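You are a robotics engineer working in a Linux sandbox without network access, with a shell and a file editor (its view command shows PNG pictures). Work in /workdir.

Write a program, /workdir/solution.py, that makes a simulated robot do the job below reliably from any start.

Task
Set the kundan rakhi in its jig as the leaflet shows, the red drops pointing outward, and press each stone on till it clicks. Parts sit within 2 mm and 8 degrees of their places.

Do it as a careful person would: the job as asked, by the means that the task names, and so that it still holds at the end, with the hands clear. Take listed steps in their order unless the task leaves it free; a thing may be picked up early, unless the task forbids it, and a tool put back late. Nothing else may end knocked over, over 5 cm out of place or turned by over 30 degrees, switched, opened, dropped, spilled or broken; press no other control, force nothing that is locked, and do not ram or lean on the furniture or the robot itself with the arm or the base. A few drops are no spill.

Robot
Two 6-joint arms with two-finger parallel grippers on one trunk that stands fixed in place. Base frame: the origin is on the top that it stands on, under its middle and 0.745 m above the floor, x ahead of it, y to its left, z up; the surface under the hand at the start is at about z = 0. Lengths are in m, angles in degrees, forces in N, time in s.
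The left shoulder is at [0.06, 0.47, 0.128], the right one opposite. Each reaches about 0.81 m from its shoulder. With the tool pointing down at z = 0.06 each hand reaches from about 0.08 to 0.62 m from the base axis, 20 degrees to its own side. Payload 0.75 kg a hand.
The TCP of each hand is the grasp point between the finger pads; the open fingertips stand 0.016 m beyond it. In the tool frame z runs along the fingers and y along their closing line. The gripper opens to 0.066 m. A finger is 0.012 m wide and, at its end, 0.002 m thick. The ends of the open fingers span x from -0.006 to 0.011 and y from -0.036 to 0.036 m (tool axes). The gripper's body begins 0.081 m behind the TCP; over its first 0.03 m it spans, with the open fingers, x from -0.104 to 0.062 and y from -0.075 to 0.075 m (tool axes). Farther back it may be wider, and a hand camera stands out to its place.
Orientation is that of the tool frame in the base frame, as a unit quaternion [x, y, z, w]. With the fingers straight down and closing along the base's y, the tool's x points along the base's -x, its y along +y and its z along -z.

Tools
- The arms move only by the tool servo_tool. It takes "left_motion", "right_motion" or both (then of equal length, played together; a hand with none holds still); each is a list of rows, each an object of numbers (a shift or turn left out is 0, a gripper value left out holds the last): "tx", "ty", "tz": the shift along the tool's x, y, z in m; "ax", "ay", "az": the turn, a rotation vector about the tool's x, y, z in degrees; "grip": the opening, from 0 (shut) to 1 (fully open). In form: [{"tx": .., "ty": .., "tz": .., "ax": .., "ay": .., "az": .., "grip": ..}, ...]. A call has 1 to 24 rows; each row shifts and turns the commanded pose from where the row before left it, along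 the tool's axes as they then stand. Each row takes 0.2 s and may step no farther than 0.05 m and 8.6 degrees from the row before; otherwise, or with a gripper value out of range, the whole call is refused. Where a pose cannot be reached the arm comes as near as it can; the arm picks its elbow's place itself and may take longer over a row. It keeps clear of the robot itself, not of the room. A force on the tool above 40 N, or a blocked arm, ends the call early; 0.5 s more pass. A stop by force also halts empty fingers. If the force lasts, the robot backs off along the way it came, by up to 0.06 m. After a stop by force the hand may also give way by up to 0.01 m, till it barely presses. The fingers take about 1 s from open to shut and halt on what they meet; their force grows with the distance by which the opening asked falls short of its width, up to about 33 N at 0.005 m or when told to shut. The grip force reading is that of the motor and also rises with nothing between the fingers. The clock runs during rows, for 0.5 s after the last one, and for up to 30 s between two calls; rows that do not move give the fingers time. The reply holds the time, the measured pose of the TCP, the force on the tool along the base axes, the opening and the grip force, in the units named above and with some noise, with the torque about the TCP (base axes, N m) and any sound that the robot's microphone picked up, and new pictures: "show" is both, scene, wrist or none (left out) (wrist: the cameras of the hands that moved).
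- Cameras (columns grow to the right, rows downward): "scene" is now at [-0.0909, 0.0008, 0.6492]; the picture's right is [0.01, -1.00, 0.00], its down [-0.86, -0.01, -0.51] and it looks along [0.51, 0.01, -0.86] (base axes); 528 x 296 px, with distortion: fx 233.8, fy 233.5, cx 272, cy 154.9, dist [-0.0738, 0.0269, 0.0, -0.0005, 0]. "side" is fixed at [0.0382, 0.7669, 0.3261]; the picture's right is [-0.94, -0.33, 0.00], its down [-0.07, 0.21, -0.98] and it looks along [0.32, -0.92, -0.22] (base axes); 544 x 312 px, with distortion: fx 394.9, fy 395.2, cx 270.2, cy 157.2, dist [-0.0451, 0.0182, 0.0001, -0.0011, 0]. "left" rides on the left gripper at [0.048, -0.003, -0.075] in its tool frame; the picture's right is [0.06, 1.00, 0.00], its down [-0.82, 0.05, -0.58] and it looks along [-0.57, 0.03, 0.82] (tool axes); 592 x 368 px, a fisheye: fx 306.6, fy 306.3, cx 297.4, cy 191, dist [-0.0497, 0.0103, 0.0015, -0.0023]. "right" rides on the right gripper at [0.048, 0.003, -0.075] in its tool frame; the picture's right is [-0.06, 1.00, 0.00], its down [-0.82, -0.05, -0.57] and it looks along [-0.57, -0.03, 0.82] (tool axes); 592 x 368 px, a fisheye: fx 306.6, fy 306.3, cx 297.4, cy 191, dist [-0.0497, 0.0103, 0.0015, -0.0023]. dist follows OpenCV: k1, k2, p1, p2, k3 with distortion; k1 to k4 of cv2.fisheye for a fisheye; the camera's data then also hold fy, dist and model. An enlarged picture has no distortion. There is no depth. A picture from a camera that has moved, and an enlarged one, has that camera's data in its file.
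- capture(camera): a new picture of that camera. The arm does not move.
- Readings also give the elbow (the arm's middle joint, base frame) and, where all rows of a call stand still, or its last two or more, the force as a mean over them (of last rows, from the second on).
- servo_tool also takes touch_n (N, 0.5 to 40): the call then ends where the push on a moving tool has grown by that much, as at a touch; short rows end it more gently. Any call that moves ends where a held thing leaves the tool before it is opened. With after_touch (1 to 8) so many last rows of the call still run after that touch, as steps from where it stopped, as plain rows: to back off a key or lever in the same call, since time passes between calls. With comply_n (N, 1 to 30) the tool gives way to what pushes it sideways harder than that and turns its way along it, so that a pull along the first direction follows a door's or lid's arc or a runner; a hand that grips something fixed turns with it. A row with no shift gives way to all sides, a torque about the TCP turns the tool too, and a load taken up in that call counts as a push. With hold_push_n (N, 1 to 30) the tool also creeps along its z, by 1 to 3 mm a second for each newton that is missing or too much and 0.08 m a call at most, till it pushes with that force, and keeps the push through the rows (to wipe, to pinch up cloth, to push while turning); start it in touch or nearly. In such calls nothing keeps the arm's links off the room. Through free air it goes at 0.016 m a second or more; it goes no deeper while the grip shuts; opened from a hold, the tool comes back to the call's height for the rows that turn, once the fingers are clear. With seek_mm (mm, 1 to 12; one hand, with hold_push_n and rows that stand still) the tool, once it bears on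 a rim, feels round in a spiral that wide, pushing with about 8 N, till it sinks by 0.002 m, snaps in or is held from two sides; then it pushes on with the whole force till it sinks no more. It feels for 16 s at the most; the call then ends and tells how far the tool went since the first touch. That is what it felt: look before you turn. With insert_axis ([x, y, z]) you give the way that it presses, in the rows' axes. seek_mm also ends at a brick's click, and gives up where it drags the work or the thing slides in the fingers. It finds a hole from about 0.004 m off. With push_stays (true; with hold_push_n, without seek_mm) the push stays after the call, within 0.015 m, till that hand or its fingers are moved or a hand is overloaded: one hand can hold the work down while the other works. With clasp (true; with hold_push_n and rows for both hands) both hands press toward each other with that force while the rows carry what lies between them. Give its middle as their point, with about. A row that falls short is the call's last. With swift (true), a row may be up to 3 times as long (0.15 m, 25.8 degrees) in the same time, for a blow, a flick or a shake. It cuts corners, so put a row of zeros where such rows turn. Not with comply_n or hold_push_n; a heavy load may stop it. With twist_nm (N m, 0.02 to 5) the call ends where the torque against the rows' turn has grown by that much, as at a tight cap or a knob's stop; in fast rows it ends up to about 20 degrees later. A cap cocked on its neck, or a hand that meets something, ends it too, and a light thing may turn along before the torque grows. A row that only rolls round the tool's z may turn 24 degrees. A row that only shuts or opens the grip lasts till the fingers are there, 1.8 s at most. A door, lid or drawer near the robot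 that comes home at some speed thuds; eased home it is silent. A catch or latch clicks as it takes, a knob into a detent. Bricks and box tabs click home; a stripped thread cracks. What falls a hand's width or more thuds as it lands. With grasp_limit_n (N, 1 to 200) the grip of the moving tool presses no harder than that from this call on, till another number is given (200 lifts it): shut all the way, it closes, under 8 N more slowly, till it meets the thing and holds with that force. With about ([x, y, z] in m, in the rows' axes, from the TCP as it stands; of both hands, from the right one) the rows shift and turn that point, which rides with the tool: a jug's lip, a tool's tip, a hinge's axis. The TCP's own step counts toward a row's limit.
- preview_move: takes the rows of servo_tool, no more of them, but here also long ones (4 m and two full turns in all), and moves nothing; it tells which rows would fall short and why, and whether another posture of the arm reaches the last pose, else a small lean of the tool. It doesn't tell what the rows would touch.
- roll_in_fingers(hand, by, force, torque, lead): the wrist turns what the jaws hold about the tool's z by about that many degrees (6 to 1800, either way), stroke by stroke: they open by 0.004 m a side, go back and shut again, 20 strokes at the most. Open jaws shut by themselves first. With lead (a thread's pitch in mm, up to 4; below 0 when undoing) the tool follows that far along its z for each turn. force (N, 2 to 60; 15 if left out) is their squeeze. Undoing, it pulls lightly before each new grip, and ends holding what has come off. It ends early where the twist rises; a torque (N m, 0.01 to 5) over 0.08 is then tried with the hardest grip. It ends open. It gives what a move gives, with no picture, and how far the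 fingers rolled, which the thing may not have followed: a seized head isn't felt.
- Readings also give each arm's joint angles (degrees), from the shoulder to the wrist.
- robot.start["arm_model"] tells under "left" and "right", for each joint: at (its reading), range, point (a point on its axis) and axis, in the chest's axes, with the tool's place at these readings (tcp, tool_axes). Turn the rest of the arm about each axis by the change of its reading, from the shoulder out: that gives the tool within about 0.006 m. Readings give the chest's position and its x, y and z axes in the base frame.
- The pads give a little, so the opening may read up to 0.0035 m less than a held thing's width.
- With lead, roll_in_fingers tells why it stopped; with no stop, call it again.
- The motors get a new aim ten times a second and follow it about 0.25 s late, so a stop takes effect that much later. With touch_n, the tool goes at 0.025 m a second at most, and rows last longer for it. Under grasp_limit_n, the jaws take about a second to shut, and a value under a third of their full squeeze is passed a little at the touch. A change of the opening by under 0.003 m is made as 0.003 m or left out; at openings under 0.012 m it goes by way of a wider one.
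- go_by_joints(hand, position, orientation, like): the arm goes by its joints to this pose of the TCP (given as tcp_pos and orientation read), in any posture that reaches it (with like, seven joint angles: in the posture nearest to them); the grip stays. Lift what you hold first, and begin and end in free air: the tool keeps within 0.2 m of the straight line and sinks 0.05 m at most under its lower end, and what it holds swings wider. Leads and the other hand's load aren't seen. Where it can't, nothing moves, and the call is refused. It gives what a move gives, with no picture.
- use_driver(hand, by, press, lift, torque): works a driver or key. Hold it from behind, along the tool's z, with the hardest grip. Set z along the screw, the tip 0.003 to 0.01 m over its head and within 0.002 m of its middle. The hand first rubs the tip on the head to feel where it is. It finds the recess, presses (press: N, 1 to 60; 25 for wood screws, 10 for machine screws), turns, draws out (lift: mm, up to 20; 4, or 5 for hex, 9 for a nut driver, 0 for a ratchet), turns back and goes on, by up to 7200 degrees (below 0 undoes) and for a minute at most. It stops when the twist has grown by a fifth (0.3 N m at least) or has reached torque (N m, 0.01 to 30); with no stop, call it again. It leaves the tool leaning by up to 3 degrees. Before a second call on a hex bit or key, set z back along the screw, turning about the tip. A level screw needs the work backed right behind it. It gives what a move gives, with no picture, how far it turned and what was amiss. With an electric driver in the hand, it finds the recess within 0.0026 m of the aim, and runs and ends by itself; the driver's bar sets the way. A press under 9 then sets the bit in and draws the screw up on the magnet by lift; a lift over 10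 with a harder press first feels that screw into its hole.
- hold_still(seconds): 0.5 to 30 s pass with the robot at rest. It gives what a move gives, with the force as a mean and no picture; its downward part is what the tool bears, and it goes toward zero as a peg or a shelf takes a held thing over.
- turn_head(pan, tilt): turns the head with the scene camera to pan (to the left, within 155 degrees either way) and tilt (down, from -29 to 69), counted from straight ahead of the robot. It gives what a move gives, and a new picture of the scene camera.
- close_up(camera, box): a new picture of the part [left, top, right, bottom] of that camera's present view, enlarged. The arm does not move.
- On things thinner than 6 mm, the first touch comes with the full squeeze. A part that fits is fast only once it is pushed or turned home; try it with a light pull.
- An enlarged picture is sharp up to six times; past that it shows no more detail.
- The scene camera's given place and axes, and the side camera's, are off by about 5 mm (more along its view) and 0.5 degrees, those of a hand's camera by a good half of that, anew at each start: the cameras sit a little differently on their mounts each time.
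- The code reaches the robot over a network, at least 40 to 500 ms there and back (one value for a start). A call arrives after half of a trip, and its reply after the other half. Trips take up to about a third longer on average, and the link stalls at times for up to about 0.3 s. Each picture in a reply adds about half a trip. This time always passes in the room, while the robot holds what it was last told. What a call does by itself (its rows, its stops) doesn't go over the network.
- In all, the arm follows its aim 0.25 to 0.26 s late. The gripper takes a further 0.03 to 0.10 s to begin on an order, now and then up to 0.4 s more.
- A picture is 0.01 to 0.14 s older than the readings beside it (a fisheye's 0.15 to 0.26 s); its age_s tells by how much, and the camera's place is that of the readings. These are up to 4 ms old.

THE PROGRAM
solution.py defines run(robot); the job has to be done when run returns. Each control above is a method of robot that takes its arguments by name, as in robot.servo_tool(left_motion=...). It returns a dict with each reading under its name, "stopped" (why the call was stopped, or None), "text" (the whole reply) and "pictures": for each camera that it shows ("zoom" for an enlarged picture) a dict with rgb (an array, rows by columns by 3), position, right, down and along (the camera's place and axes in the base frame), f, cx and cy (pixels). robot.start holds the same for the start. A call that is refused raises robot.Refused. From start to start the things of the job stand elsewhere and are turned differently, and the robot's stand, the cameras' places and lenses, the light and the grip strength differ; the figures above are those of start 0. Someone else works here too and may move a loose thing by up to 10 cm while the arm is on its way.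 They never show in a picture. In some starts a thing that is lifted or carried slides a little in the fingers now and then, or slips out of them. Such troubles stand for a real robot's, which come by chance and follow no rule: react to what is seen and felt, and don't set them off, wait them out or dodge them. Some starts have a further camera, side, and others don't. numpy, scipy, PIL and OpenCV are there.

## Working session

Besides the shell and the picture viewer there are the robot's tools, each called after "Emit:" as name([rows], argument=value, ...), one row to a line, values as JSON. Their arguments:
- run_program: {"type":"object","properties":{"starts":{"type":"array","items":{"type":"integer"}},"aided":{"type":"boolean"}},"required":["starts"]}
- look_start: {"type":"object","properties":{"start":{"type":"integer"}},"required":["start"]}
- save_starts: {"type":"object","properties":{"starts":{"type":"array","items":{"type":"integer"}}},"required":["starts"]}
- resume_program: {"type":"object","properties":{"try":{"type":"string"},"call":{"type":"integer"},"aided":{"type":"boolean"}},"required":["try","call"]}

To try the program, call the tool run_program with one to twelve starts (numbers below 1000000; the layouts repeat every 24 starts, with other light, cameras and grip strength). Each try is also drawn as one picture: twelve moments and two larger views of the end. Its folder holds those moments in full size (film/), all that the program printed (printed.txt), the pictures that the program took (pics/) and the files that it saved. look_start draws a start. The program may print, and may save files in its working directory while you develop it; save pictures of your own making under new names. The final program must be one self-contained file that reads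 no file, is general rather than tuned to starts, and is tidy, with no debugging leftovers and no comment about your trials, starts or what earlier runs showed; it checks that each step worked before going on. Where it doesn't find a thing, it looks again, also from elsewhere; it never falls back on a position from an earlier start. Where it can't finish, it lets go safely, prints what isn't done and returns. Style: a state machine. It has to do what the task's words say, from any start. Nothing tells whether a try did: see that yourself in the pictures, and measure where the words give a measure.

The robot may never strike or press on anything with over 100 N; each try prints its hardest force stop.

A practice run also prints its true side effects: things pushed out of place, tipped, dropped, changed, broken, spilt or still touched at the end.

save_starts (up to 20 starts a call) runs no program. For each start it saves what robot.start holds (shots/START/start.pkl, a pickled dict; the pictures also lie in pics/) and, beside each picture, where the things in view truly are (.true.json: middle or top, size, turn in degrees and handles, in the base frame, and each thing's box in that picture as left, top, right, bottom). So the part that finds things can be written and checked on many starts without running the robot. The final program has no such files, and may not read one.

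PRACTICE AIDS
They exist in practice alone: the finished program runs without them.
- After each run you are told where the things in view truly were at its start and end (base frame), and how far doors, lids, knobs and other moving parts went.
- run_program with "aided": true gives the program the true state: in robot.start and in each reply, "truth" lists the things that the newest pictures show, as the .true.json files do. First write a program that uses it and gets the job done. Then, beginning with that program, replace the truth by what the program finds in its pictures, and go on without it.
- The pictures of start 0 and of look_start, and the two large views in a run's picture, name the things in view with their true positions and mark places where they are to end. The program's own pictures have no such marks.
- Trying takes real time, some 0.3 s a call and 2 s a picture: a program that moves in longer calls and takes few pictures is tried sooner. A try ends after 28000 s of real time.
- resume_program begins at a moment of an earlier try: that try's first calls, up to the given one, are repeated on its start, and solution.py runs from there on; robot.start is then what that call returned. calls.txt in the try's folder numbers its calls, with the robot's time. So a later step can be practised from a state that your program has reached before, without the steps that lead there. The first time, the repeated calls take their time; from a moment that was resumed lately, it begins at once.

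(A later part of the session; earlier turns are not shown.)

```bash
cd /workdir && cat src/d_arm.py src/f_plan.py
```

```text
# ----------------------------------------------------------------------- arms

FULL_OPENING = 66.0
WRIST_TO_TCP = 200.0
LONGEST_STRETCH = 600.0
FRICTION_BAND = np.array([0.2, 0.85, 0.5, 0.2, 0.2, 0.15]) * DEGREE
COMPLIANCE = 1 / np.array([43e3, 200e3, 180e3, 10.4e3, 37.1e3, 10.4e3])     # radians per N mm


class Setback(Exception):
    """A step did not go as it should."""


def rows_for(change):
    """The rows of servo_tool that add up to a change of pose, in a straight line."""
    ahead, twist = np.split(vector_of(change), 2)
    count = int(max(np.linalg.norm(ahead) / 45, np.linalg.norm(twist) / (8 * DEGREE))) + 1
    steps = [motion(np.r_[0, 0, 0, -twist * k / count])[:3, :3] @ ahead for k in range(count)]
    return [dict(zip(("tx", "ty", "tz", "ax", "ay", "az"), (np.r_[step / 1000, twist / DEGREE] / count).tolist()))
            for step in steps]


class Chain:
    """The kinematics of one arm."""

    def __init__(self, model, chest):
        self.used = [k for k, axis in enumerate(model["axis"]) if any(axis)]
        self.rest = np.array(model["at"])[self.used] * DEGREE
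        self.points = (np.array(model["point"])[self.used] + chest) * 1000
        axes = np.array(model["axis"])[self.used]
        self.axes = axes / np.linalg.norm(axes, axis=1, keepdims=True)
        self.limits = np.array(model["range"])[self.used] * DEGREE
        self.home = pose(Rotation.from_matrix(np.array(model["tool_axes"]).T).as_matrix(),
                         (np.array(model["tcp"]) + chest) * 1000)
        self.shoulder = self.points[1]

    def forward(self, joints):
        """The tool's pose, and its motion about the base's origin for each joint."""
        link, axes, points = np.eye(4), [], []
        for axis, point, angle in zip(self.axes, self.points, joints - self.rest):
            axes.append(link[:3, :3] @ axis)
            points.append(link[:3, :3] @ point + link[:3, 3])
            rotation = cv2.Rodrigues(axis * angle)[0]
            link = link @ pose(rotation, point - rotation @ point)
        return link @ self.home, np.c_[np.cross(points, axes), axes].T

    def tool(self, joints):
        return self.forward(joints)[0]

    def stretch(self, tool):
        return np.linalg.norm(carry(tool, (0, 0, -WRIST_TO_TCP)) - self.shoulder)

    def solve(self, goal, joints=None):
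        """The joint angles for a tool pose, or None."""
        if joints is None:
            toward = goal[:2, 3] - self.shoulder[:2]
            joints = np.array([np.arctan2(toward[1], toward[0]) * self.axes[0, 2], 0.4, 1.3, 0, 1.4, 0])
            joints[5] = heading(inverse(self.tool(joints)) @ goal) * DEGREE * np.sign(
                self.axes[5] @ self.home[:3, 2])
        for _ in range(40):
            tool, jacobian = self.forward(joints)
            miss = vector_of(inverse(tool) @ goal)
            if abs(miss).max() < 1e-5:
                return np.r_[joints[:5], wrapped(joints[5], 2 * np.pi)]
            step = np.linalg.lstsq(adjoint(inverse(tool)) @ jacobian, miss, rcond=None)[0]
            joints = joints + step * min(1, 0.4 / abs(step).max())
        return None


class Arm:
    """One arm with its gripper and camera. Poses are true ones: the readings, less their errors."""

    def __init__(self, robot, side):
        self.robot, self.side = robot, side
        self.chain = Chain(robot.start["arm_model"][side], np.array(robot.start["chest position"]))
        self.lens = robot.start["pictures"][side]
        self.take(robot.start)
        self.given_mount = inverse(self.chain.tool(self.joints)) @ camera_pose(self.lens)
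        self.mount = self.given_mount
        self.offsets = np.zeros(6)
        self.aim = self.chain.tool(self.joints)
        self.sag = np.array([0, -0.45, 0, 0, 0, 0]) * DEGREE
        self.clicked = False

    def take(self, reply):
        read = pose(Rotation.from_quat(reply[self.side + "_orientation"]).as_matrix(),
                    np.array(reply[self.side + "_tcp_pos"]) * 1000)
        rounded = np.array(reply[self.side + "_joint angles"])[self.chain.used] * DEGREE
        exact = self.chain.solve(read, rounded)
        self.joints = rounded if exact is None else exact
        self.width = reply[self.side + "_width"] * 1000
        self.push = reply[self.side + "_wrist_force"][2]

    @property
    def tool(self):
        return self.chain.tool(self.joints + self.offsets)

    def fingers(self):
        return moved(finger_shape(self.width), self.tool)

    def joints_for(self, goal, stretch=591.0, margin=8.0):
        """The readings at which the tool has a pose, or None if it is out of reach."""
        joints = self.chain.solve(goal) if self.chain.stretch(goal) <= stretch else None
        if joints is None:
            return None
        joints = wrapped(joints - self.offsets, 2 * np.pi)
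        low, high = self.chain.limits.T
        return joints if ((joints > low + margin * DEGREE) & (joints < high - margin * DEGREE)).all() else None

    def near(self, goal, joints=None):
        """The readings for a pose close to given ones."""
        joints = self.joints if joints is None else joints
        exact = self.chain.solve(goal, joints + self.offsets)
        if exact is None:
            raise Setback("out of reach")
        return joints + wrapped(exact - self.offsets - joints, 2 * np.pi)

    def outward(self, goal):
        way = np.r_[goal[:2, 3] - self.chain.shoulder[:2], 0]
        return way / np.linalg.norm(way)

    def drawn_in(self, goal):
        """A pose, shifted toward the shoulder if it is too far."""
        return shift(*-1.1 * max(self.chain.stretch(goal) - LONGEST_STRETCH, 0) * self.outward(goal)) @ goal

    def play(self, rows):
        reply = self.robot.servo_tool(**{self.side + "_motion": rows})
        self.take(reply)
        self.clicked |= any(sound in str(reply.get("heard")) for sound in ("snap", "click"))
        if reply.get("heard"): self.robot.say("  heard", reply["heard"])  #D
        if "leant" in reply["text"]: self.robot.say("  LEANT")  #D
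        if reply["stopped"]:
            self.aim = self.chain.tool(self.joints)
            raise Setback(reply["stopped"])
        if "out of reach" in reply["text"]:
            self.aim = self.chain.tool(self.joints + self.sag)
            raise Setback("the arm fell short")

    def send(self, aims, opening=None, rest=1):
        """Plays a path of the motors' aims, given as joint angles."""
        poses = [self.aim, *map(self.chain.tool, aims)]
        rows = [row for before, after in zip(poses, poses[1:]) for row in rows_for(inverse(before) @ after)]
        rows += [{"tx": 0.0} for _ in range(rest)]
        if opening is not None:
            rows[0]["grip"] = float(np.clip(opening / FULL_OPENING, 0, 1))
        for first in range(0, len(rows), 24):
            self.play(rows[first:first + 24])
        self.aim = poses[-1]

    def grip(self, opening):
        self.send([], opening, rest=4)

    def follow(self, path, opening=None):
        """Moves through free air along joint readings, aiming past each joint's friction and sag."""
        aims, lead = [], self.sag + 1
        for before, after in zip([self.joints, *path], path):
            last, lead = lead, self.sag + FRICTION_BAND * np.clip((after - before) / (0.05 * DEGREE), -1, 1)
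            if abs(lead - last)[1:3].max() > FRICTION_BAND[2]:
                aims.append(before + lead)
            aims.append(after + lead)
        self.send(aims, opening)
        slid = abs(after - before) > 0.1 * DEGREE
        self.sag = np.clip(self.sag + 0.6 * slid * np.clip(after - self.joints, -DEGREE, DEGREE),
                           -2 * DEGREE, 2 * DEGREE)

    def go(self, *goals, opening=None):
        """Moves in straight lines, turning the wrist the way its joints allow."""
        path = [self.joints]
        for goal in map(self.drawn_in, goals):
            start, end = path[-1], self.joints_for(goal, LONGEST_STRETCH + 2, margin=0)
            if end is None:
                raise Setback("out of reach")
            here = self.chain.tool(start + self.offsets)[:3, 3]
            count = int(max(np.linalg.norm(goal[:3, 3] - here) / 35, abs(end - start).max() / (7 * DEGREE))) + 1
            for share in np.arange(1, count + 1) / count:
                between = start + (end - start) * share
                turned = self.chain.tool(between + self.offsets)[:3, :3]
                path.append(self.near(self.drawn_in(pose(turned, here + (goal[:3, 3] - here) * share)), between))
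        self.follow(path[1:], opening)

    def gap(self, goal, point):
        """How far a point of the tool lies from where it is at a pose."""
        return carry(self.tool, point) - carry(goal, point)

    def creep(self, goal, point, aside, height, steps=6, stride=6.0):
        """Sinks a point of the tool to where it is at a pose by the readings; tells if it got there."""
        for step in range(steps + 1):
            gap = self.gap(goal, point)
            if stride < 6: self.robot.say("     creep", gap, self.push)  #D
            if np.hypot(*gap[:2]) < aside and abs(gap[2]) < height:
                return True
            aim = self.chain.solve(shift(*-0.65 * np.r_[gap[:2], min(gap[2], stride)]) @ self.aim, self.joints)
            if step == steps or gap[2] < -height or aim is None:
                return False
            self.send([aim], rest=0)

    def settle(self, goal, point, aside, height):
        """As creep, from free air. Friction makes a joint that turns back lag widely,
        so the tool comes down at a slant and creeps on the same way."""
        slant = carry(turn(z=45), 2.1 * self.outward(goal)) + [0, 0, 6]
        for slack in (1, 1.3, 1.6, 2, 2.5, 3, 3.5):
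            self.follow([self.near(self.drawn_in(shift(*slant * share) @ goal)) for share in (2.7, 1.6, 1)])
            first = self.gap(goal, point) - slant  #D
            if self.creep(goal, point, aside * slack, height * slack):
                self.robot.say("  settled", slack, first, self.gap(goal, point), round(self.chain.stretch(goal)))  #D
                return
        raise Setback("the hand does not get to its place")

    def push_till_click(self, point, most):
        """Pushes down at a point of the tool, harder and harder, and then eases off without lifting."""
        tool, motions = self.chain.forward(self.joints + self.offsets)
        down = np.array([0, 0, -1.0])
        give = COMPLIANCE * (motions.T @ np.r_[down, np.cross(carry(tool, point), down)])
        friction = FRICTION_BAND * np.sign(give) * [0, 1, 1, 0, 0, 0]
        start = self.joints + self.sag
        for force in range(1, most + 2, 3):
            if self.clicked or self.push > most - 3:
                break
            self.send([start + friction + give * force])
            self.robot.say("     push", force, carry(self.tool, point) - carry(tool, point), self.push)  #D
        self.send([start + 0.6 * friction])
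        self.robot.say("     eased", carry(self.tool, point) - carry(tool, point), self.push)  #D

    def look(self, point, radius):
        """An enlarged picture of what lies within a radius of a point."""
        box = box_around(self.lens, self.tool @ self.mount, point, radius)
        view = View(self.robot.close_up(camera=self.side, box=box)["pictures"]["zoom"])
        exact = self.chain.solve(view.camera @ inverse(self.given_mount), self.joints)
        if exact is not None:
            self.joints = exact
        view.camera = self.tool @ self.mount
        return view


class Calibration:
    """Finds an arm's zero errors, its camera's mount and the backing's place from all sightings."""

    SIGMAS = np.r_[10, 10, 10, 1e-5, 1e-5, 1.0, [3 * DEGREE] * 6, [4] * 3, [0.35 * DEGREE] * 3]

    def __init__(self, arm, backing):
        self.arm, self.backing, self.first = arm, backing, backing
        self.sightings = []

    def add(self, view, fit, of_fingers=False):
        slack = spread(0.1, 0.3) if of_fingers else spread(0.2, 0.15)
        weight = fit.information @ np.linalg.inv(np.eye(6) + slack @ fit.information)
        self.sightings.append((None if of_fingers else self.arm.joints, inverse(view.camera) @ fit.pose, weight))
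        for _ in range(3):
            self.improve()

    def improve(self):
        arm = self.arm
        state = np.r_[vector_of(inverse(self.first) @ self.backing), arm.offsets,
                      vector_of(inverse(arm.given_mount) @ arm.mount)]
        normal, gradient = np.diag(self.SIGMAS ** -2), state / self.SIGMAS ** 2
        for joints, seen, weight in self.sightings:
            jacobian = np.zeros((6, 18))
            jacobian[:, 12:] = adjoint(inverse(seen))
            if joints is None:
                miss = vector_of(arm.mount @ seen)
            else:
                tool, motions = arm.chain.forward(joints + arm.offsets)
                miss = vector_of(inverse(self.backing) @ tool @ arm.mount @ seen)
                jacobian[:, :12] = np.c_[-np.eye(6), adjoint(inverse(self.backing)) @ motions]
            trust = weight / (1 + miss @ weight @ miss / 50)
            normal += jacobian.T @ trust @ jacobian
            gradient += jacobian.T @ trust @ miss
        step = -np.linalg.solve(normal, gradient)
        self.backing = self.backing @ motion(step[:6])
        arm.offsets = arm.offsets + step[6:12]
        arm.mount = arm.mount @ motion(step[12:])


# ------------------------------------------------------------------- planning

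# Corners of the gripper's body in the tool frame.
BODY = np.array(list(product((-104, 62), (-75, 75), (-81, -111))), float)
LEAFLET_FOOT = 165.0
LEAFLET_SLOPE = np.tan(25 * DEGREE)


def strain(arm, tool, backing):
    """How awkward a pose is for an arm; infinite if it is out of reach or too near the leaflet or the table."""
    body = carry(tool, BODY) - backing[:3, 3]
    if (body[:, 0] > LEAFLET_FOOT + LEAFLET_SLOPE * (body[:, 2] + FELT_HEIGHT)).any() or body[:, 2].min() < 15:
        return np.inf
    joints = arm.joints_for(tool)
    if joints is None:
        return np.inf
    return (max(arm.chain.stretch(tool) - 555, 0) / 16) ** 2 + (joints[5] / (150 * DEGREE)) ** 4


def grasps_of(kind):
    """Poses of the tool on a part, each with its cost, the upright ones first."""
    tilts, flips = sorted(range(-32, 33, 4), key=abs), (0, 180) if kind.tips[0] else (0,)
    for tilt, side, flip in product(tilts, range(0, 360, kind.period), flips):
        tips = turn(z=side) @ shift(*kind.tips) @ shift(z=3.5 * abs(np.sin(tilt * DEGREE)))
        yield (tilt / (8 if kind.is_stone else 11)) ** 2, tips @ turn(z=flip) @ turn(y=tilt) @ DOWN @ shift(*-FINGERTIP)


def best_seat(arm, kind, seat, grasp, backing):
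    """Of a seat's equal turns, the easiest one that keeps the fingers off the borders, and its strain."""
    turns = [seat @ turn(z=angle) for angle in range(0, 360, kind.period)]
    return min(((strain(arm, backing @ turned @ grasp, backing), turned) for turned in turns
                if abs((turned @ grasp)[:2, 1] @ seat[:2, 3]) <= 0.4 * np.hypot(*seat[:2, 3])),
               key=lambda option: option[0], default=(np.inf, seat))


def best_grasp(arm, kind, part, seat, backing, failed=()):
    """The grasp with which an arm best takes a part and sets it on its seat, and its cost.
    Grasps like those that have failed cost more."""
    best = np.inf, None
    for cost, grasp in grasps_of(kind):
        cost += 3 * sum(np.linalg.norm(vector_of(inverse(tool) @ part @ grasp)[3:]) < 10 * DEGREE for tool in failed)
        if cost < best[0]:
            cost += strain(arm, part @ grasp, backing)
        if cost < best[0]:
            cost += best_seat(arm, kind, seat, grasp, backing)[0]
        if cost < best[0]:
            best = cost, grasp
    return best


def facing(arm, point, rotation, distance):
    """The tool's pose at which its camera sees a point from a distance, just clear of the fingertips."""
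    ray = FINGERTIP + [8, 0, 0] - arm.mount[:3, 3]
    return shift(*point) @ rotation @ shift(*-arm.mount[:3, 3] - ray * distance / np.linalg.norm(ray))


def varied_views(arm, backing, count):
    """Poses that show the backing with the joints set as differently as can be, the easiest first."""
    options = []
    tilts = [(0, 0), (20, 0), (-20, 0), (0, 20), (0, -25), (15, -20), (-15, -20), (15, 20), (-15, 20), (0, 35)]
    for yaw, tilt, distance in product(range(-173, 180, 30), tilts, (150, 190)):
        tool = facing(arm, backing[:3, 3], turn(z=yaw) @ DOWN @ turn(*tilt), distance)
        tips = carry(tool, FINGERTIP + [[0, 36, 0], [0, -36, 0]])
        cost = strain(arm, tool, backing) if tips[:, 2].min() > backing[2, 3] + 35 else np.inf
        if cost < 6:
            options.append((cost + np.hypot(*tilt) / 10 - distance / 100, arm.joints_for(tool), tool))
    chosen = sorted(options, key=lambda option: option[0])[:1]
    while len(chosen) < min(count, len(options)):
        chosen.append(max(options, key=lambda option: min(
            np.linalg.norm((option[1] - other[1]) * [1, 1, 1, 1, 1, 0.4]) for other in chosen)))
    return [tool for _, _, tool in chosen[:1] + sorted(chosen[1:], key=lambda option: option[1][5])]
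```

```bash
cd /workdir && cat src/g_job.py | head -420
```

```text
# -------------------------------------------------------------- state machine

# Heights over the backing's felt.
ON_POST, ON_MAT, ON_TABLE = -7.0, -17.0, -27.0
TRAVEL_HEIGHT = 42.0

CHART_HEIGHT = 19.0
HEAD_TURNS = ((0, 57), (35, 57), (-35, 57), (0, 40), (0, 69), (70, 57), (-70, 57))
JIG_WIDTH = 100.0
GOOD_SUPPORT = 0.38
CLEAR_SUPPORT = 0.66
MOST_SETBACKS = 12


class Job:
    """Each state is a method that does its step, checks it and returns the next state."""

    def __init__(self, robot):
        self.robot = robot
        self.arms = [Arm(robot, side) for side in ("left", "right")]
        self.arm = None
        self.jig = None
        self.patches = []       # what the head camera saw lying about
        self.backings = {}      # the backing's pose by each arm's own measure
        self.begin(0)

    def begin(self, step):
        self.step = step        # the leaflet's step that is being done
        self.setbacks = 0
        self.refuted = []       # places where the part has been looked for in vain
        self.failed = []        # the tool's poses at setbacks
        self.part = None        # the part's pose where it lies, or lay last
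        self.grasp = None       # the tool's pose on the part, as planned
        self.held = None        # the part's pose in the tool frame, while it is held
        self.seat = None        # the part's pose on the backing
        self.tries = 0          # how often it has been brought there in this grip
        self.placed = False     # whether it has been let go there
        self.tamps = 0

    def run(self):
        state = self.survey
        state = self.robot.resume(self) or state  #D
        while state and self.setbacks < MOST_SETBACKS + 3:
            self.robot.mark(self, state)  #D
            try:
                state = state()
            except (Setback, self.robot.Refused) as setback:
                print(f"Step {self.step + 1}: {setback}")
                self.robot.say("SETBACK", setback)  #D
                self.setbacks += 1
                self.failed += [self.arm.tool] if self.arm else []
                state = self.recover if self.setbacks < MOST_SETBACKS and self.step < len(LEAFLET) else self.finish
        if self.step < len(LEAFLET):
            print("Not done:", ", ".join(kind.name for kind, _ in LEAFLET[self.step:]))

    @property
    def kind(self):
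        return LEAFLET[self.step][0]

    @property
    def backing(self):
        return self.backing_for(self.arm)

    def backing_for(self, arm):
        return self.backings.get(arm, shift(*self.jig[:2], FELT_HEIGHT))

    def built(self):
        """The parts that are set, on the backing. Borders have play, so only stones tell its place."""
        return [solid for kind, seat in LEAFLET[:self.step]
                for solid in moved(kind.shape if kind.is_stone else untraced(kind.shape), seat)]

    def rakhi(self):
        return moved(BACKING + self.built(), self.backing)

    def charted(self, part):
        """Where the head camera sees what the arm finds at a pose."""
        return part[:2, 3] - self.backing[:2, 3] + self.jig[:2]

    def is_holding(self):
        return self.held is not None and abs(self.arm.width + 1.2 - 2 * self.kind.half) < 2

    def off_seat(self, part):
        """How far a pose of the part is from its seat: aside, above and turned."""
        off = inverse(self.backing @ self.seat) @ part
        return np.hypot(*off[:2, 3]), off[2, 3], abs(wrapped(heading(off), self.kind.period))

    def over_seat(self, height):
        """The tool's pose that holds the part over its seat."""
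        return shift(z=height) @ self.backing @ self.seat @ inverse(self.held)

    # Moves and looks that several states share.

    def travel(self, goal, opening=None):
        self.arm.go(raised(self.arm.tool), raised(goal), goal, opening=opening)

    def reach(self, goal, opening=None):
        """Goes straight to a pose if it is close by, and over the top if not."""
        if np.linalg.norm((goal - self.arm.tool)[:2, 3]) > 20 or abs(heading(inverse(self.arm.tool) @ goal)) > 15:
            self.travel(goal, opening)
        else:
            self.arm.go(goal, opening=opening)

    def let_go(self):
        arm = self.arm
        arm.grip(2 * self.kind.half + (6 if self.kind.is_stone else 3.6))
        self.part, self.held = levelled(arm.tool @ self.held), None
        arm.go(shift(z=20) @ arm.tool)
        arm.grip(2 * self.kind.half + 25)

    def sight(self, shape, guess, radius, uncertainty, reach, around=(), **search):
        view = self.arm.look(guess[:3, 3], radius + reach)
        fit = find_shape(view, shape, guess, uncertainty, reach, around=[*self.arm.fingers(), *around], **search)
        self.robot.sighted(self, view, guess, fit)  #D
        return view, fit

    def sight_part(self, guess, uncertainty, reach, **search):
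        """The part's pose close to a guess, or None. A picture tells distance poorly, so the guess has a say."""
        view, fit = self.sight(self.kind.shape, guess, 1.5 * self.kind.half + 3, uncertainty, reach,
                               self.rakhi(), **search)
        ray = guess[:3, 3] - view.camera[:3, 3]
        nearer = ray * (ray @ (guess - fit.pose)[:3, 3]) / (ray @ ray)
        nearer *= min(0.5, 0.8 / max(np.linalg.norm(nearer), 1e-6))
        return shift(*nearer) @ fit.pose if fit.support > GOOD_SUPPORT else None

    def find_part(self, reach, levels):
        """The pose of the part within reach of where it is thought to be, at one of some levels, or None."""
        kind, fits = self.kind, []
        view = self.arm.look(self.part[:3, 3], 1.5 * kind.half + 3 + reach)
        for solid in moved(self.built(), self.backing):
            view.ignore(solid)
        for level in levels:
            middle = view.on_level(view.project(self.part[:3, 3]), self.backing[2, 3] + level)
            guess, loose = pose(self.part[:3, :3], middle), 1 if level < -5 else 3
            fit = find_shape(view, kind.shape, guess, spread((reach, reach, loose), (loose / 2, loose / 2, 90)), reach,
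                             range(0, kind.period, 15 if kind.is_stone else 6), around=self.arm.fingers())
            self.robot.sighted(self, view, guess, fit)  #D
            if fit.support > GOOD_SUPPORT and (not kind.is_stone or view.gem_of(fit.pose) == kind.surface):
                fits.append(fit)
                if fit.support > CLEAR_SUPPORT:
                    break
        return levelled(max(fits, key=lambda fit: fit.support).pose) if fits else None

    def sight_backing(self):
        in_hand = [] if self.held is None else moved(self.kind.shape, self.arm.tool @ self.held)
        for scale in (1, 3):
            _, fit = self.sight(BACKING + self.built(), levelled(self.backing), 50,
                                spread(1.5, (0.4, 0.4, 2)) * scale ** 2, 5 * scale, in_hand,
                                headings=np.array([0, -2, 2, -4, 4]) * scale, rises=(0,) if scale == 1 else (0, 3))
            if fit.support > GOOD_SUPPORT:
                self.backings[self.arm] = fit.pose
                return
        raise Setback("the backing is not seen")

    def sight_held(self):
        """Sees how the part lies in the fingers, where a stone may roll; tells if it lay as thought."""
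        rolls = range(-36, 37, 6) if self.kind.is_stone else (0,)
        for scale in (1, 3):
            thought = self.arm.tool @ self.held
            part = self.sight_part(thought, spread(scale ** 2, (2 * scale ** 2, 2 * scale ** 2, 20)), 3 * scale,
                                   headings=rolls)
            if part is not None:
                self.held, off = inverse(self.arm.tool) @ part, inverse(thought) @ part
                return np.linalg.norm(off[:3, 3]) < 1.5 and lean(off) < 4 and abs(
                    wrapped(heading(off), self.kind.period)) < 4
        raise Setback(f"the {self.kind.name} is not seen in the fingers")

    def sight_seated(self):
        """How far the part is from its seat, aside and turned, if it lies flat at its level."""
        self.sight_backing()
        part = self.sight_part(self.backing @ self.seat, spread((2, 2, 0.15), (0.3, 0.3, 20)), 4,
                               headings=range(-36, 37, 6) if self.kind.is_stone else (-8, -4, 0, 4, 8))
        if part is None:
            return np.inf, np.inf
        self.part = levelled(part)
        aside, _, turned = self.off_seat(part)
        self.robot.say("   SEATED", np.array([aside, turned]))  #D
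        return aside, turned

    def scene_view(self, box):
        return View(self.robot.close_up(camera="scene", box=box)["pictures"]["zoom"])

    # The states.

    def survey(self):
        """Finds the jig and what lies around it with the head camera."""
        for arm in self.arms:
            park(arm)
        for pan, tilt in HEAD_TURNS:
            lens = self.robot.turn_head(pan=pan, tilt=tilt)["pictures"]["scene"]
            whole = self.scene_view([0, 0, *lens["rgb"].shape[1::-1]])
            jig = jig_among(patches_on([whole], (300, 0, CHART_HEIGHT), 600, 3))
            if jig is None:
                continue
            views = [self.scene_view(box_around(lens, camera_pose(lens), jig.middle + [x, y, 0], 115))
                     for x, y in product((-60, 110), (-150, 150))]
            self.patches = patches_on(views, jig.middle, 350, 1)
            jig = jig_among(self.patches) or jig
            if self.jig is not None and np.linalg.norm(jig.middle - self.jig) > 8:
                self.backings.clear()
            self.jig = jig.middle
            self.robot.say("  jig", self.jig, len(self.patches))  #D
            return self.choose
        raise Setback("the jig is not seen")

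    def choose(self):
        """Picks the part for the leaflet's next step, and the arm and grasp for it."""
        if self.step == len(LEAFLET):
            return self.finish
        kind, seat = LEAFLET[self.step]
        doubts = [patch.doubt(2 * kind.half, kind.surface)
                  + 5 * sum(np.hypot(*patch.middle[:2] - place) < 20 for place in self.refuted)
                  for patch in self.patches]
        options = []
        for doubt, patch in sorted(zip(doubts, self.patches), key=lambda pair: pair[0]):
            if options and doubt > options[0][1] + 3:
                break
            for arm in self.arms:
                backing = self.backing_for(arm)
                part = shift(*(patch.middle - self.jig)[:2], ON_POST) @ levelled(backing)
                cost, grasp = best_grasp(arm, kind, part, seat, backing, self.failed)
                if grasp is not None:
                    options.append((cost + 2 * (arm is not self.arm), doubt, arm, part, grasp))
        if not options:
            raise Setback(f"no {kind.name} is seen within reach")
        cost, doubt, arm, part, grasp = min(options, key=lambda option: option[0])
        self.robot.say("  plan", arm.side, round(cost, 1), round(doubt, 1), part[:3, 3], "tilt", round(180 - lean(grasp)))  #D
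        if self.arm not in (None, arm):
            park(self.arm)
        self.arm = arm
        if arm not in self.backings:
            return self.calibrate
        self.part, self.grasp = part, grasp
        return self.locate

    def calibrate(self):
        """Learns the arm's errors from views of the backing and of its own fingers."""
        arm, shape = self.arm, BACKING + self.built()
        calibration = Calibration(arm, self.backing)
        views = varied_views(arm, self.backing, 10)
        for tool in views:
            self.travel(shift(*calibration.backing[:3, 3] - calibration.first[:3, 3]) @ tool, FULL_OPENING)
            if calibration.sightings:
                view, fit = self.sight(shape, calibration.backing, 52, spread(5, 3), 10,
                                       headings=(-2, 0, 2), rises=(-4, 0, 4))
            else:
                view, fit = self.sight(shape, calibration.backing, 50, spread(15, 6), 30,
                                       headings=range(-42, 43, 6), rises=range(-18, 19, 6))
                fit = fit_shape(view, shape, fit.pose, spread(15, 6), arm.fingers(), reaches=(14, 8, 5, 3, 3))
            if fit.support > GOOD_SUPPORT:
                calibration.add(view, fit)
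        if len(calibration.sightings) < 5:
            raise Setback("the backing is not seen")
        ray = FINGERTIP - arm.mount[:3, 3]
        self.travel(pose(views[0][:3, :3], calibration.backing[:3, 3]) @ shift(*-FINGERTIP - 0.55 * ray))
        for opening in (45, 30):
            arm.grip(opening)
            view = arm.look(carry(arm.tool, FINGERTIP), 32)
            fit = find_shape(view, finger_shape(arm.width), arm.tool, spread(4, 0.4), 10,
                             rises=(-6, -3, 0, 3, 6), around=moved(shape, calibration.backing))
            self.robot.say("   fingers", deg(vector_of(inverse(arm.tool) @ fit.pose)), round(fit.support, 2), fit.edges)  #D
            if fit.support > GOOD_SUPPORT:
                calibration.add(view, fit, of_fingers=True)
        self.backings[arm] = calibration.backing
        self.robot.say("  offsets", np.degrees(arm.offsets), "mount", deg(vector_of(inverse(arm.given_mount) @ arm.mount)), "B", deg(vector_of(self.backing)))  #D
        return self.choose

    def locate(self):
        """Finds the part with the hand camera: on its post, or else anywhere about that place."""
        arm, kind, place = self.arm, self.kind, self.part
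        self.travel(shift(z=35) @ place @ self.grasp, 2 * kind.half + 14)
        part = self.find_part(18, [ON_POST])
        if part is None:
            arm.go(shift(z=50) @ arm.tool, opening=FULL_OPENING)
            part = self.find_part(50, [ON_MAT, 0, ON_POST, STEP, 2 * STEP, 3 * STEP, ON_TABLE])
        if part is None:
            self.refuted.append(self.charted(place))
            self.part = None
            raise Setback(f"the {kind.name} is not where it was thought to be")
        self.part = part
        return self.take

    def take(self):
        """Grips the part at the right height."""
        arm, kind = self.arm, self.kind
        _, grasp = best_grasp(arm, kind, self.part, LEAFLET[self.step][1], self.backing, self.failed)
        if grasp is None:
            self.part = None
            raise Setback(f"the {kind.name} is out of this arm's reach")
        self.grasp = grasp
        self.reach(shift(z=14) @ self.part @ grasp, 2 * kind.half + 14)
        for slack in (0, 0.2, 0.5, 1, np.inf):
            self.correct_part()
            arm.settle(self.part @ grasp, FINGERTIP, aside=0.9, height=0.5)
            self.correct_part()
            self.held, self.tries, arm.clicked = inverse(grasp), 0, False
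            arm.grip(0)
            if not self.is_holding():
                raise Setback(f"the fingers did not close on the {kind.name}")
            sunk = -arm.gap(self.part @ grasp, FINGERTIP)[2]
            self.robot.say("   width", round(arm.width - 2 * kind.half, 1), "sunk", round(sunk, 1))  #D
            if -0.7 - slack < sunk < 1.3 + slack:
                break
            self.let_go_in_place()
        self.held = inverse(arm.tool) @ self.part
        self.held[1, 3] = 0
        taken = self.charted(self.part)
        self.patches = [patch for patch in self.patches if np.hypot(*patch.middle[:2] - taken) > 20]
        return self.bring

    def correct_part(self):
        part = self.sight_part(self.part, spread(2, (0.5, 0.5, 3)), 3)
        if part is None:
            raise Setback(f"the {self.kind.name} is not between the fingers")
        self.part = levelled(part)

    def let_go_in_place(self):
        self.arm.grip(2 * self.kind.half + 14)
        self.held = None

    def bring(self):
        """Carries the part to just over its seat."""
        arm, kind = self.arm, self.kind
        self.tries += 1
        arm.go(shift(z=12) @ arm.tool)
        for _ in range(3):
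            _, self.seat = best_seat(arm, kind, LEAFLET[self.step][1], inverse(self.held), self.backing)
            self.reach(self.over_seat(kind.hover + 12))
            if self.sight_held():
                break
        self.sight_backing()
        arm.settle(self.over_seat(kind.hover), self.held[:3, 3], aside=0.6, height=1.0)
        if not self.sight_held():
            raise Setback(f"the {kind.name} has slid in the fingers")
        self.robot.say("   hover", self.off_seat_now())  #D
        return self.press if kind.is_stone else self.lower

    def off_seat_now(self):  #D
        return deg(vector_of(inverse(self.backing @ self.seat) @ self.arm.tool @ self.held))  #D

    def lower(self):
        """Lowers a border or the tile over its step."""
        arm = self.arm
        arm.creep(self.over_seat(1.5), self.held[:3, 3], aside=0.7, height=0.7, steps=10, stride=3.0)
        self.robot.say("   lowered", self.off_seat_now(), arm.push)  #D
        aside, above, _ = self.off_seat(arm.tool @ self.held)
        if above > 4 or aside > (0.9 if above > 2.6 else 2):
            raise Setback(f"the {self.kind.name} does not go over its step")
        return self.release

    def press(self):
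        """Presses a stone on its stud till it clicks."""
        arm = self.arm
        arm.creep(self.over_seat(1.0), self.held[:3, 3], aside=1.5, height=1.0, steps=8, stride=3.0)
        self.robot.say("   lowered", self.off_seat_now(), arm.push)  #D
        arm.push_till_click(self.held[:3, 3], most=22)
        aside, above, _ = self.off_seat(arm.tool @ self.held)
        if arm.clicked or self.tries > 1 and aside < 3 and above < 2:
            return self.release
        raise Setback(f"the {self.kind.name} did not click")

    def release(self):
        self.placed = True
        self.let_go()
        return self.inspect

    def inspect(self):
        """Checks that the part sits in its place, and that a stone has clicked."""
        arm, kind = self.arm, self.kind
        if self.setbacks or self.tamps:
            self.reach(shift(z=20 + 3 * self.setbacks) @ self.backing @ self.seat @ self.grasp, 2 * kind.half + 25)
        aside, turned = self.sight_seated()
        if not arm.clicked and (aside > 0.9 or turned > 5):
            # What lies askew may seem to sit from one side, but not from two.
            arm.go(shift(*arm.tool[:3, 1] * 40 + [0, 0, 10]) @ arm.tool)
            second = self.sight_seated()
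            aside, turned = second if aside == np.inf else np.maximum((aside, turned), second)
        if kind.is_stone and not arm.clicked and aside < 2.5 and self.tamps < 2:
            return self.tamp
        if not (arm.clicked or aside < 1.7 and turned < 7):
            self.placed, self.tamps = False, 0
            raise Setback(f"the {kind.name} does not sit in its place")
        if 8 < turned < np.inf and kind.period == 360:
            print(f"Not done: a {kind.name} is fast, but turned by {turned:.0f} degrees")
        self.begin(self.step + 1)
        return self.choose

    def tamp(self):
        """Presses a stone that sits loose on its stud with the fingertips."""
        arm = self.arm
        self.tamps += 1
        top = carry(self.backing @ self.seat, (0, 0, STONE_TOP + 1))
        goal = pose(arm.tool[:3, :3], top) @ shift(*-FINGERTIP)
        arm.grip(0)
        arm.settle(shift(z=4) @ goal, FINGERTIP, aside=0.6, height=1.0)
        arm.creep(goal, FINGERTIP, aside=1.5, height=0.7, steps=8, stride=3.0)
        arm.push_till_click(FINGERTIP, most=29)
        arm.go(shift(z=15) @ arm.tool)
        return self.inspect

    def put_down(self):
        """Lays the part on the mat beside the jig, to take it anew."""
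        arm, kind = self.arm, self.kind
        way = -arm.outward(self.backing)
        spot = self.backing[:3, 3] + way * (JIG_WIDTH / 2 + 1.5 * kind.half + 15) + [0, 0, ON_MAT + 1.5]
        goal = pose(levelled(arm.tool @ self.held)[:3, :3], spot) @ self.grasp
        self.travel(shift(z=14) @ goal)
        arm.settle(goal, FINGERTIP, aside=3, height=1.0)
        self.let_go()
        return self.locate if self.setbacks < MOST_SETBACKS else self.finish

    def recover(self):
        """Gets the hand clear after a setback and takes the step up again from where it stands."""
        if self.is_holding():
            if self.arm.clicked or self.placed:
                return self.release
            return self.bring if self.tries < 4 else self.put_down
        if self.held is not None:
            self.let_go()
```

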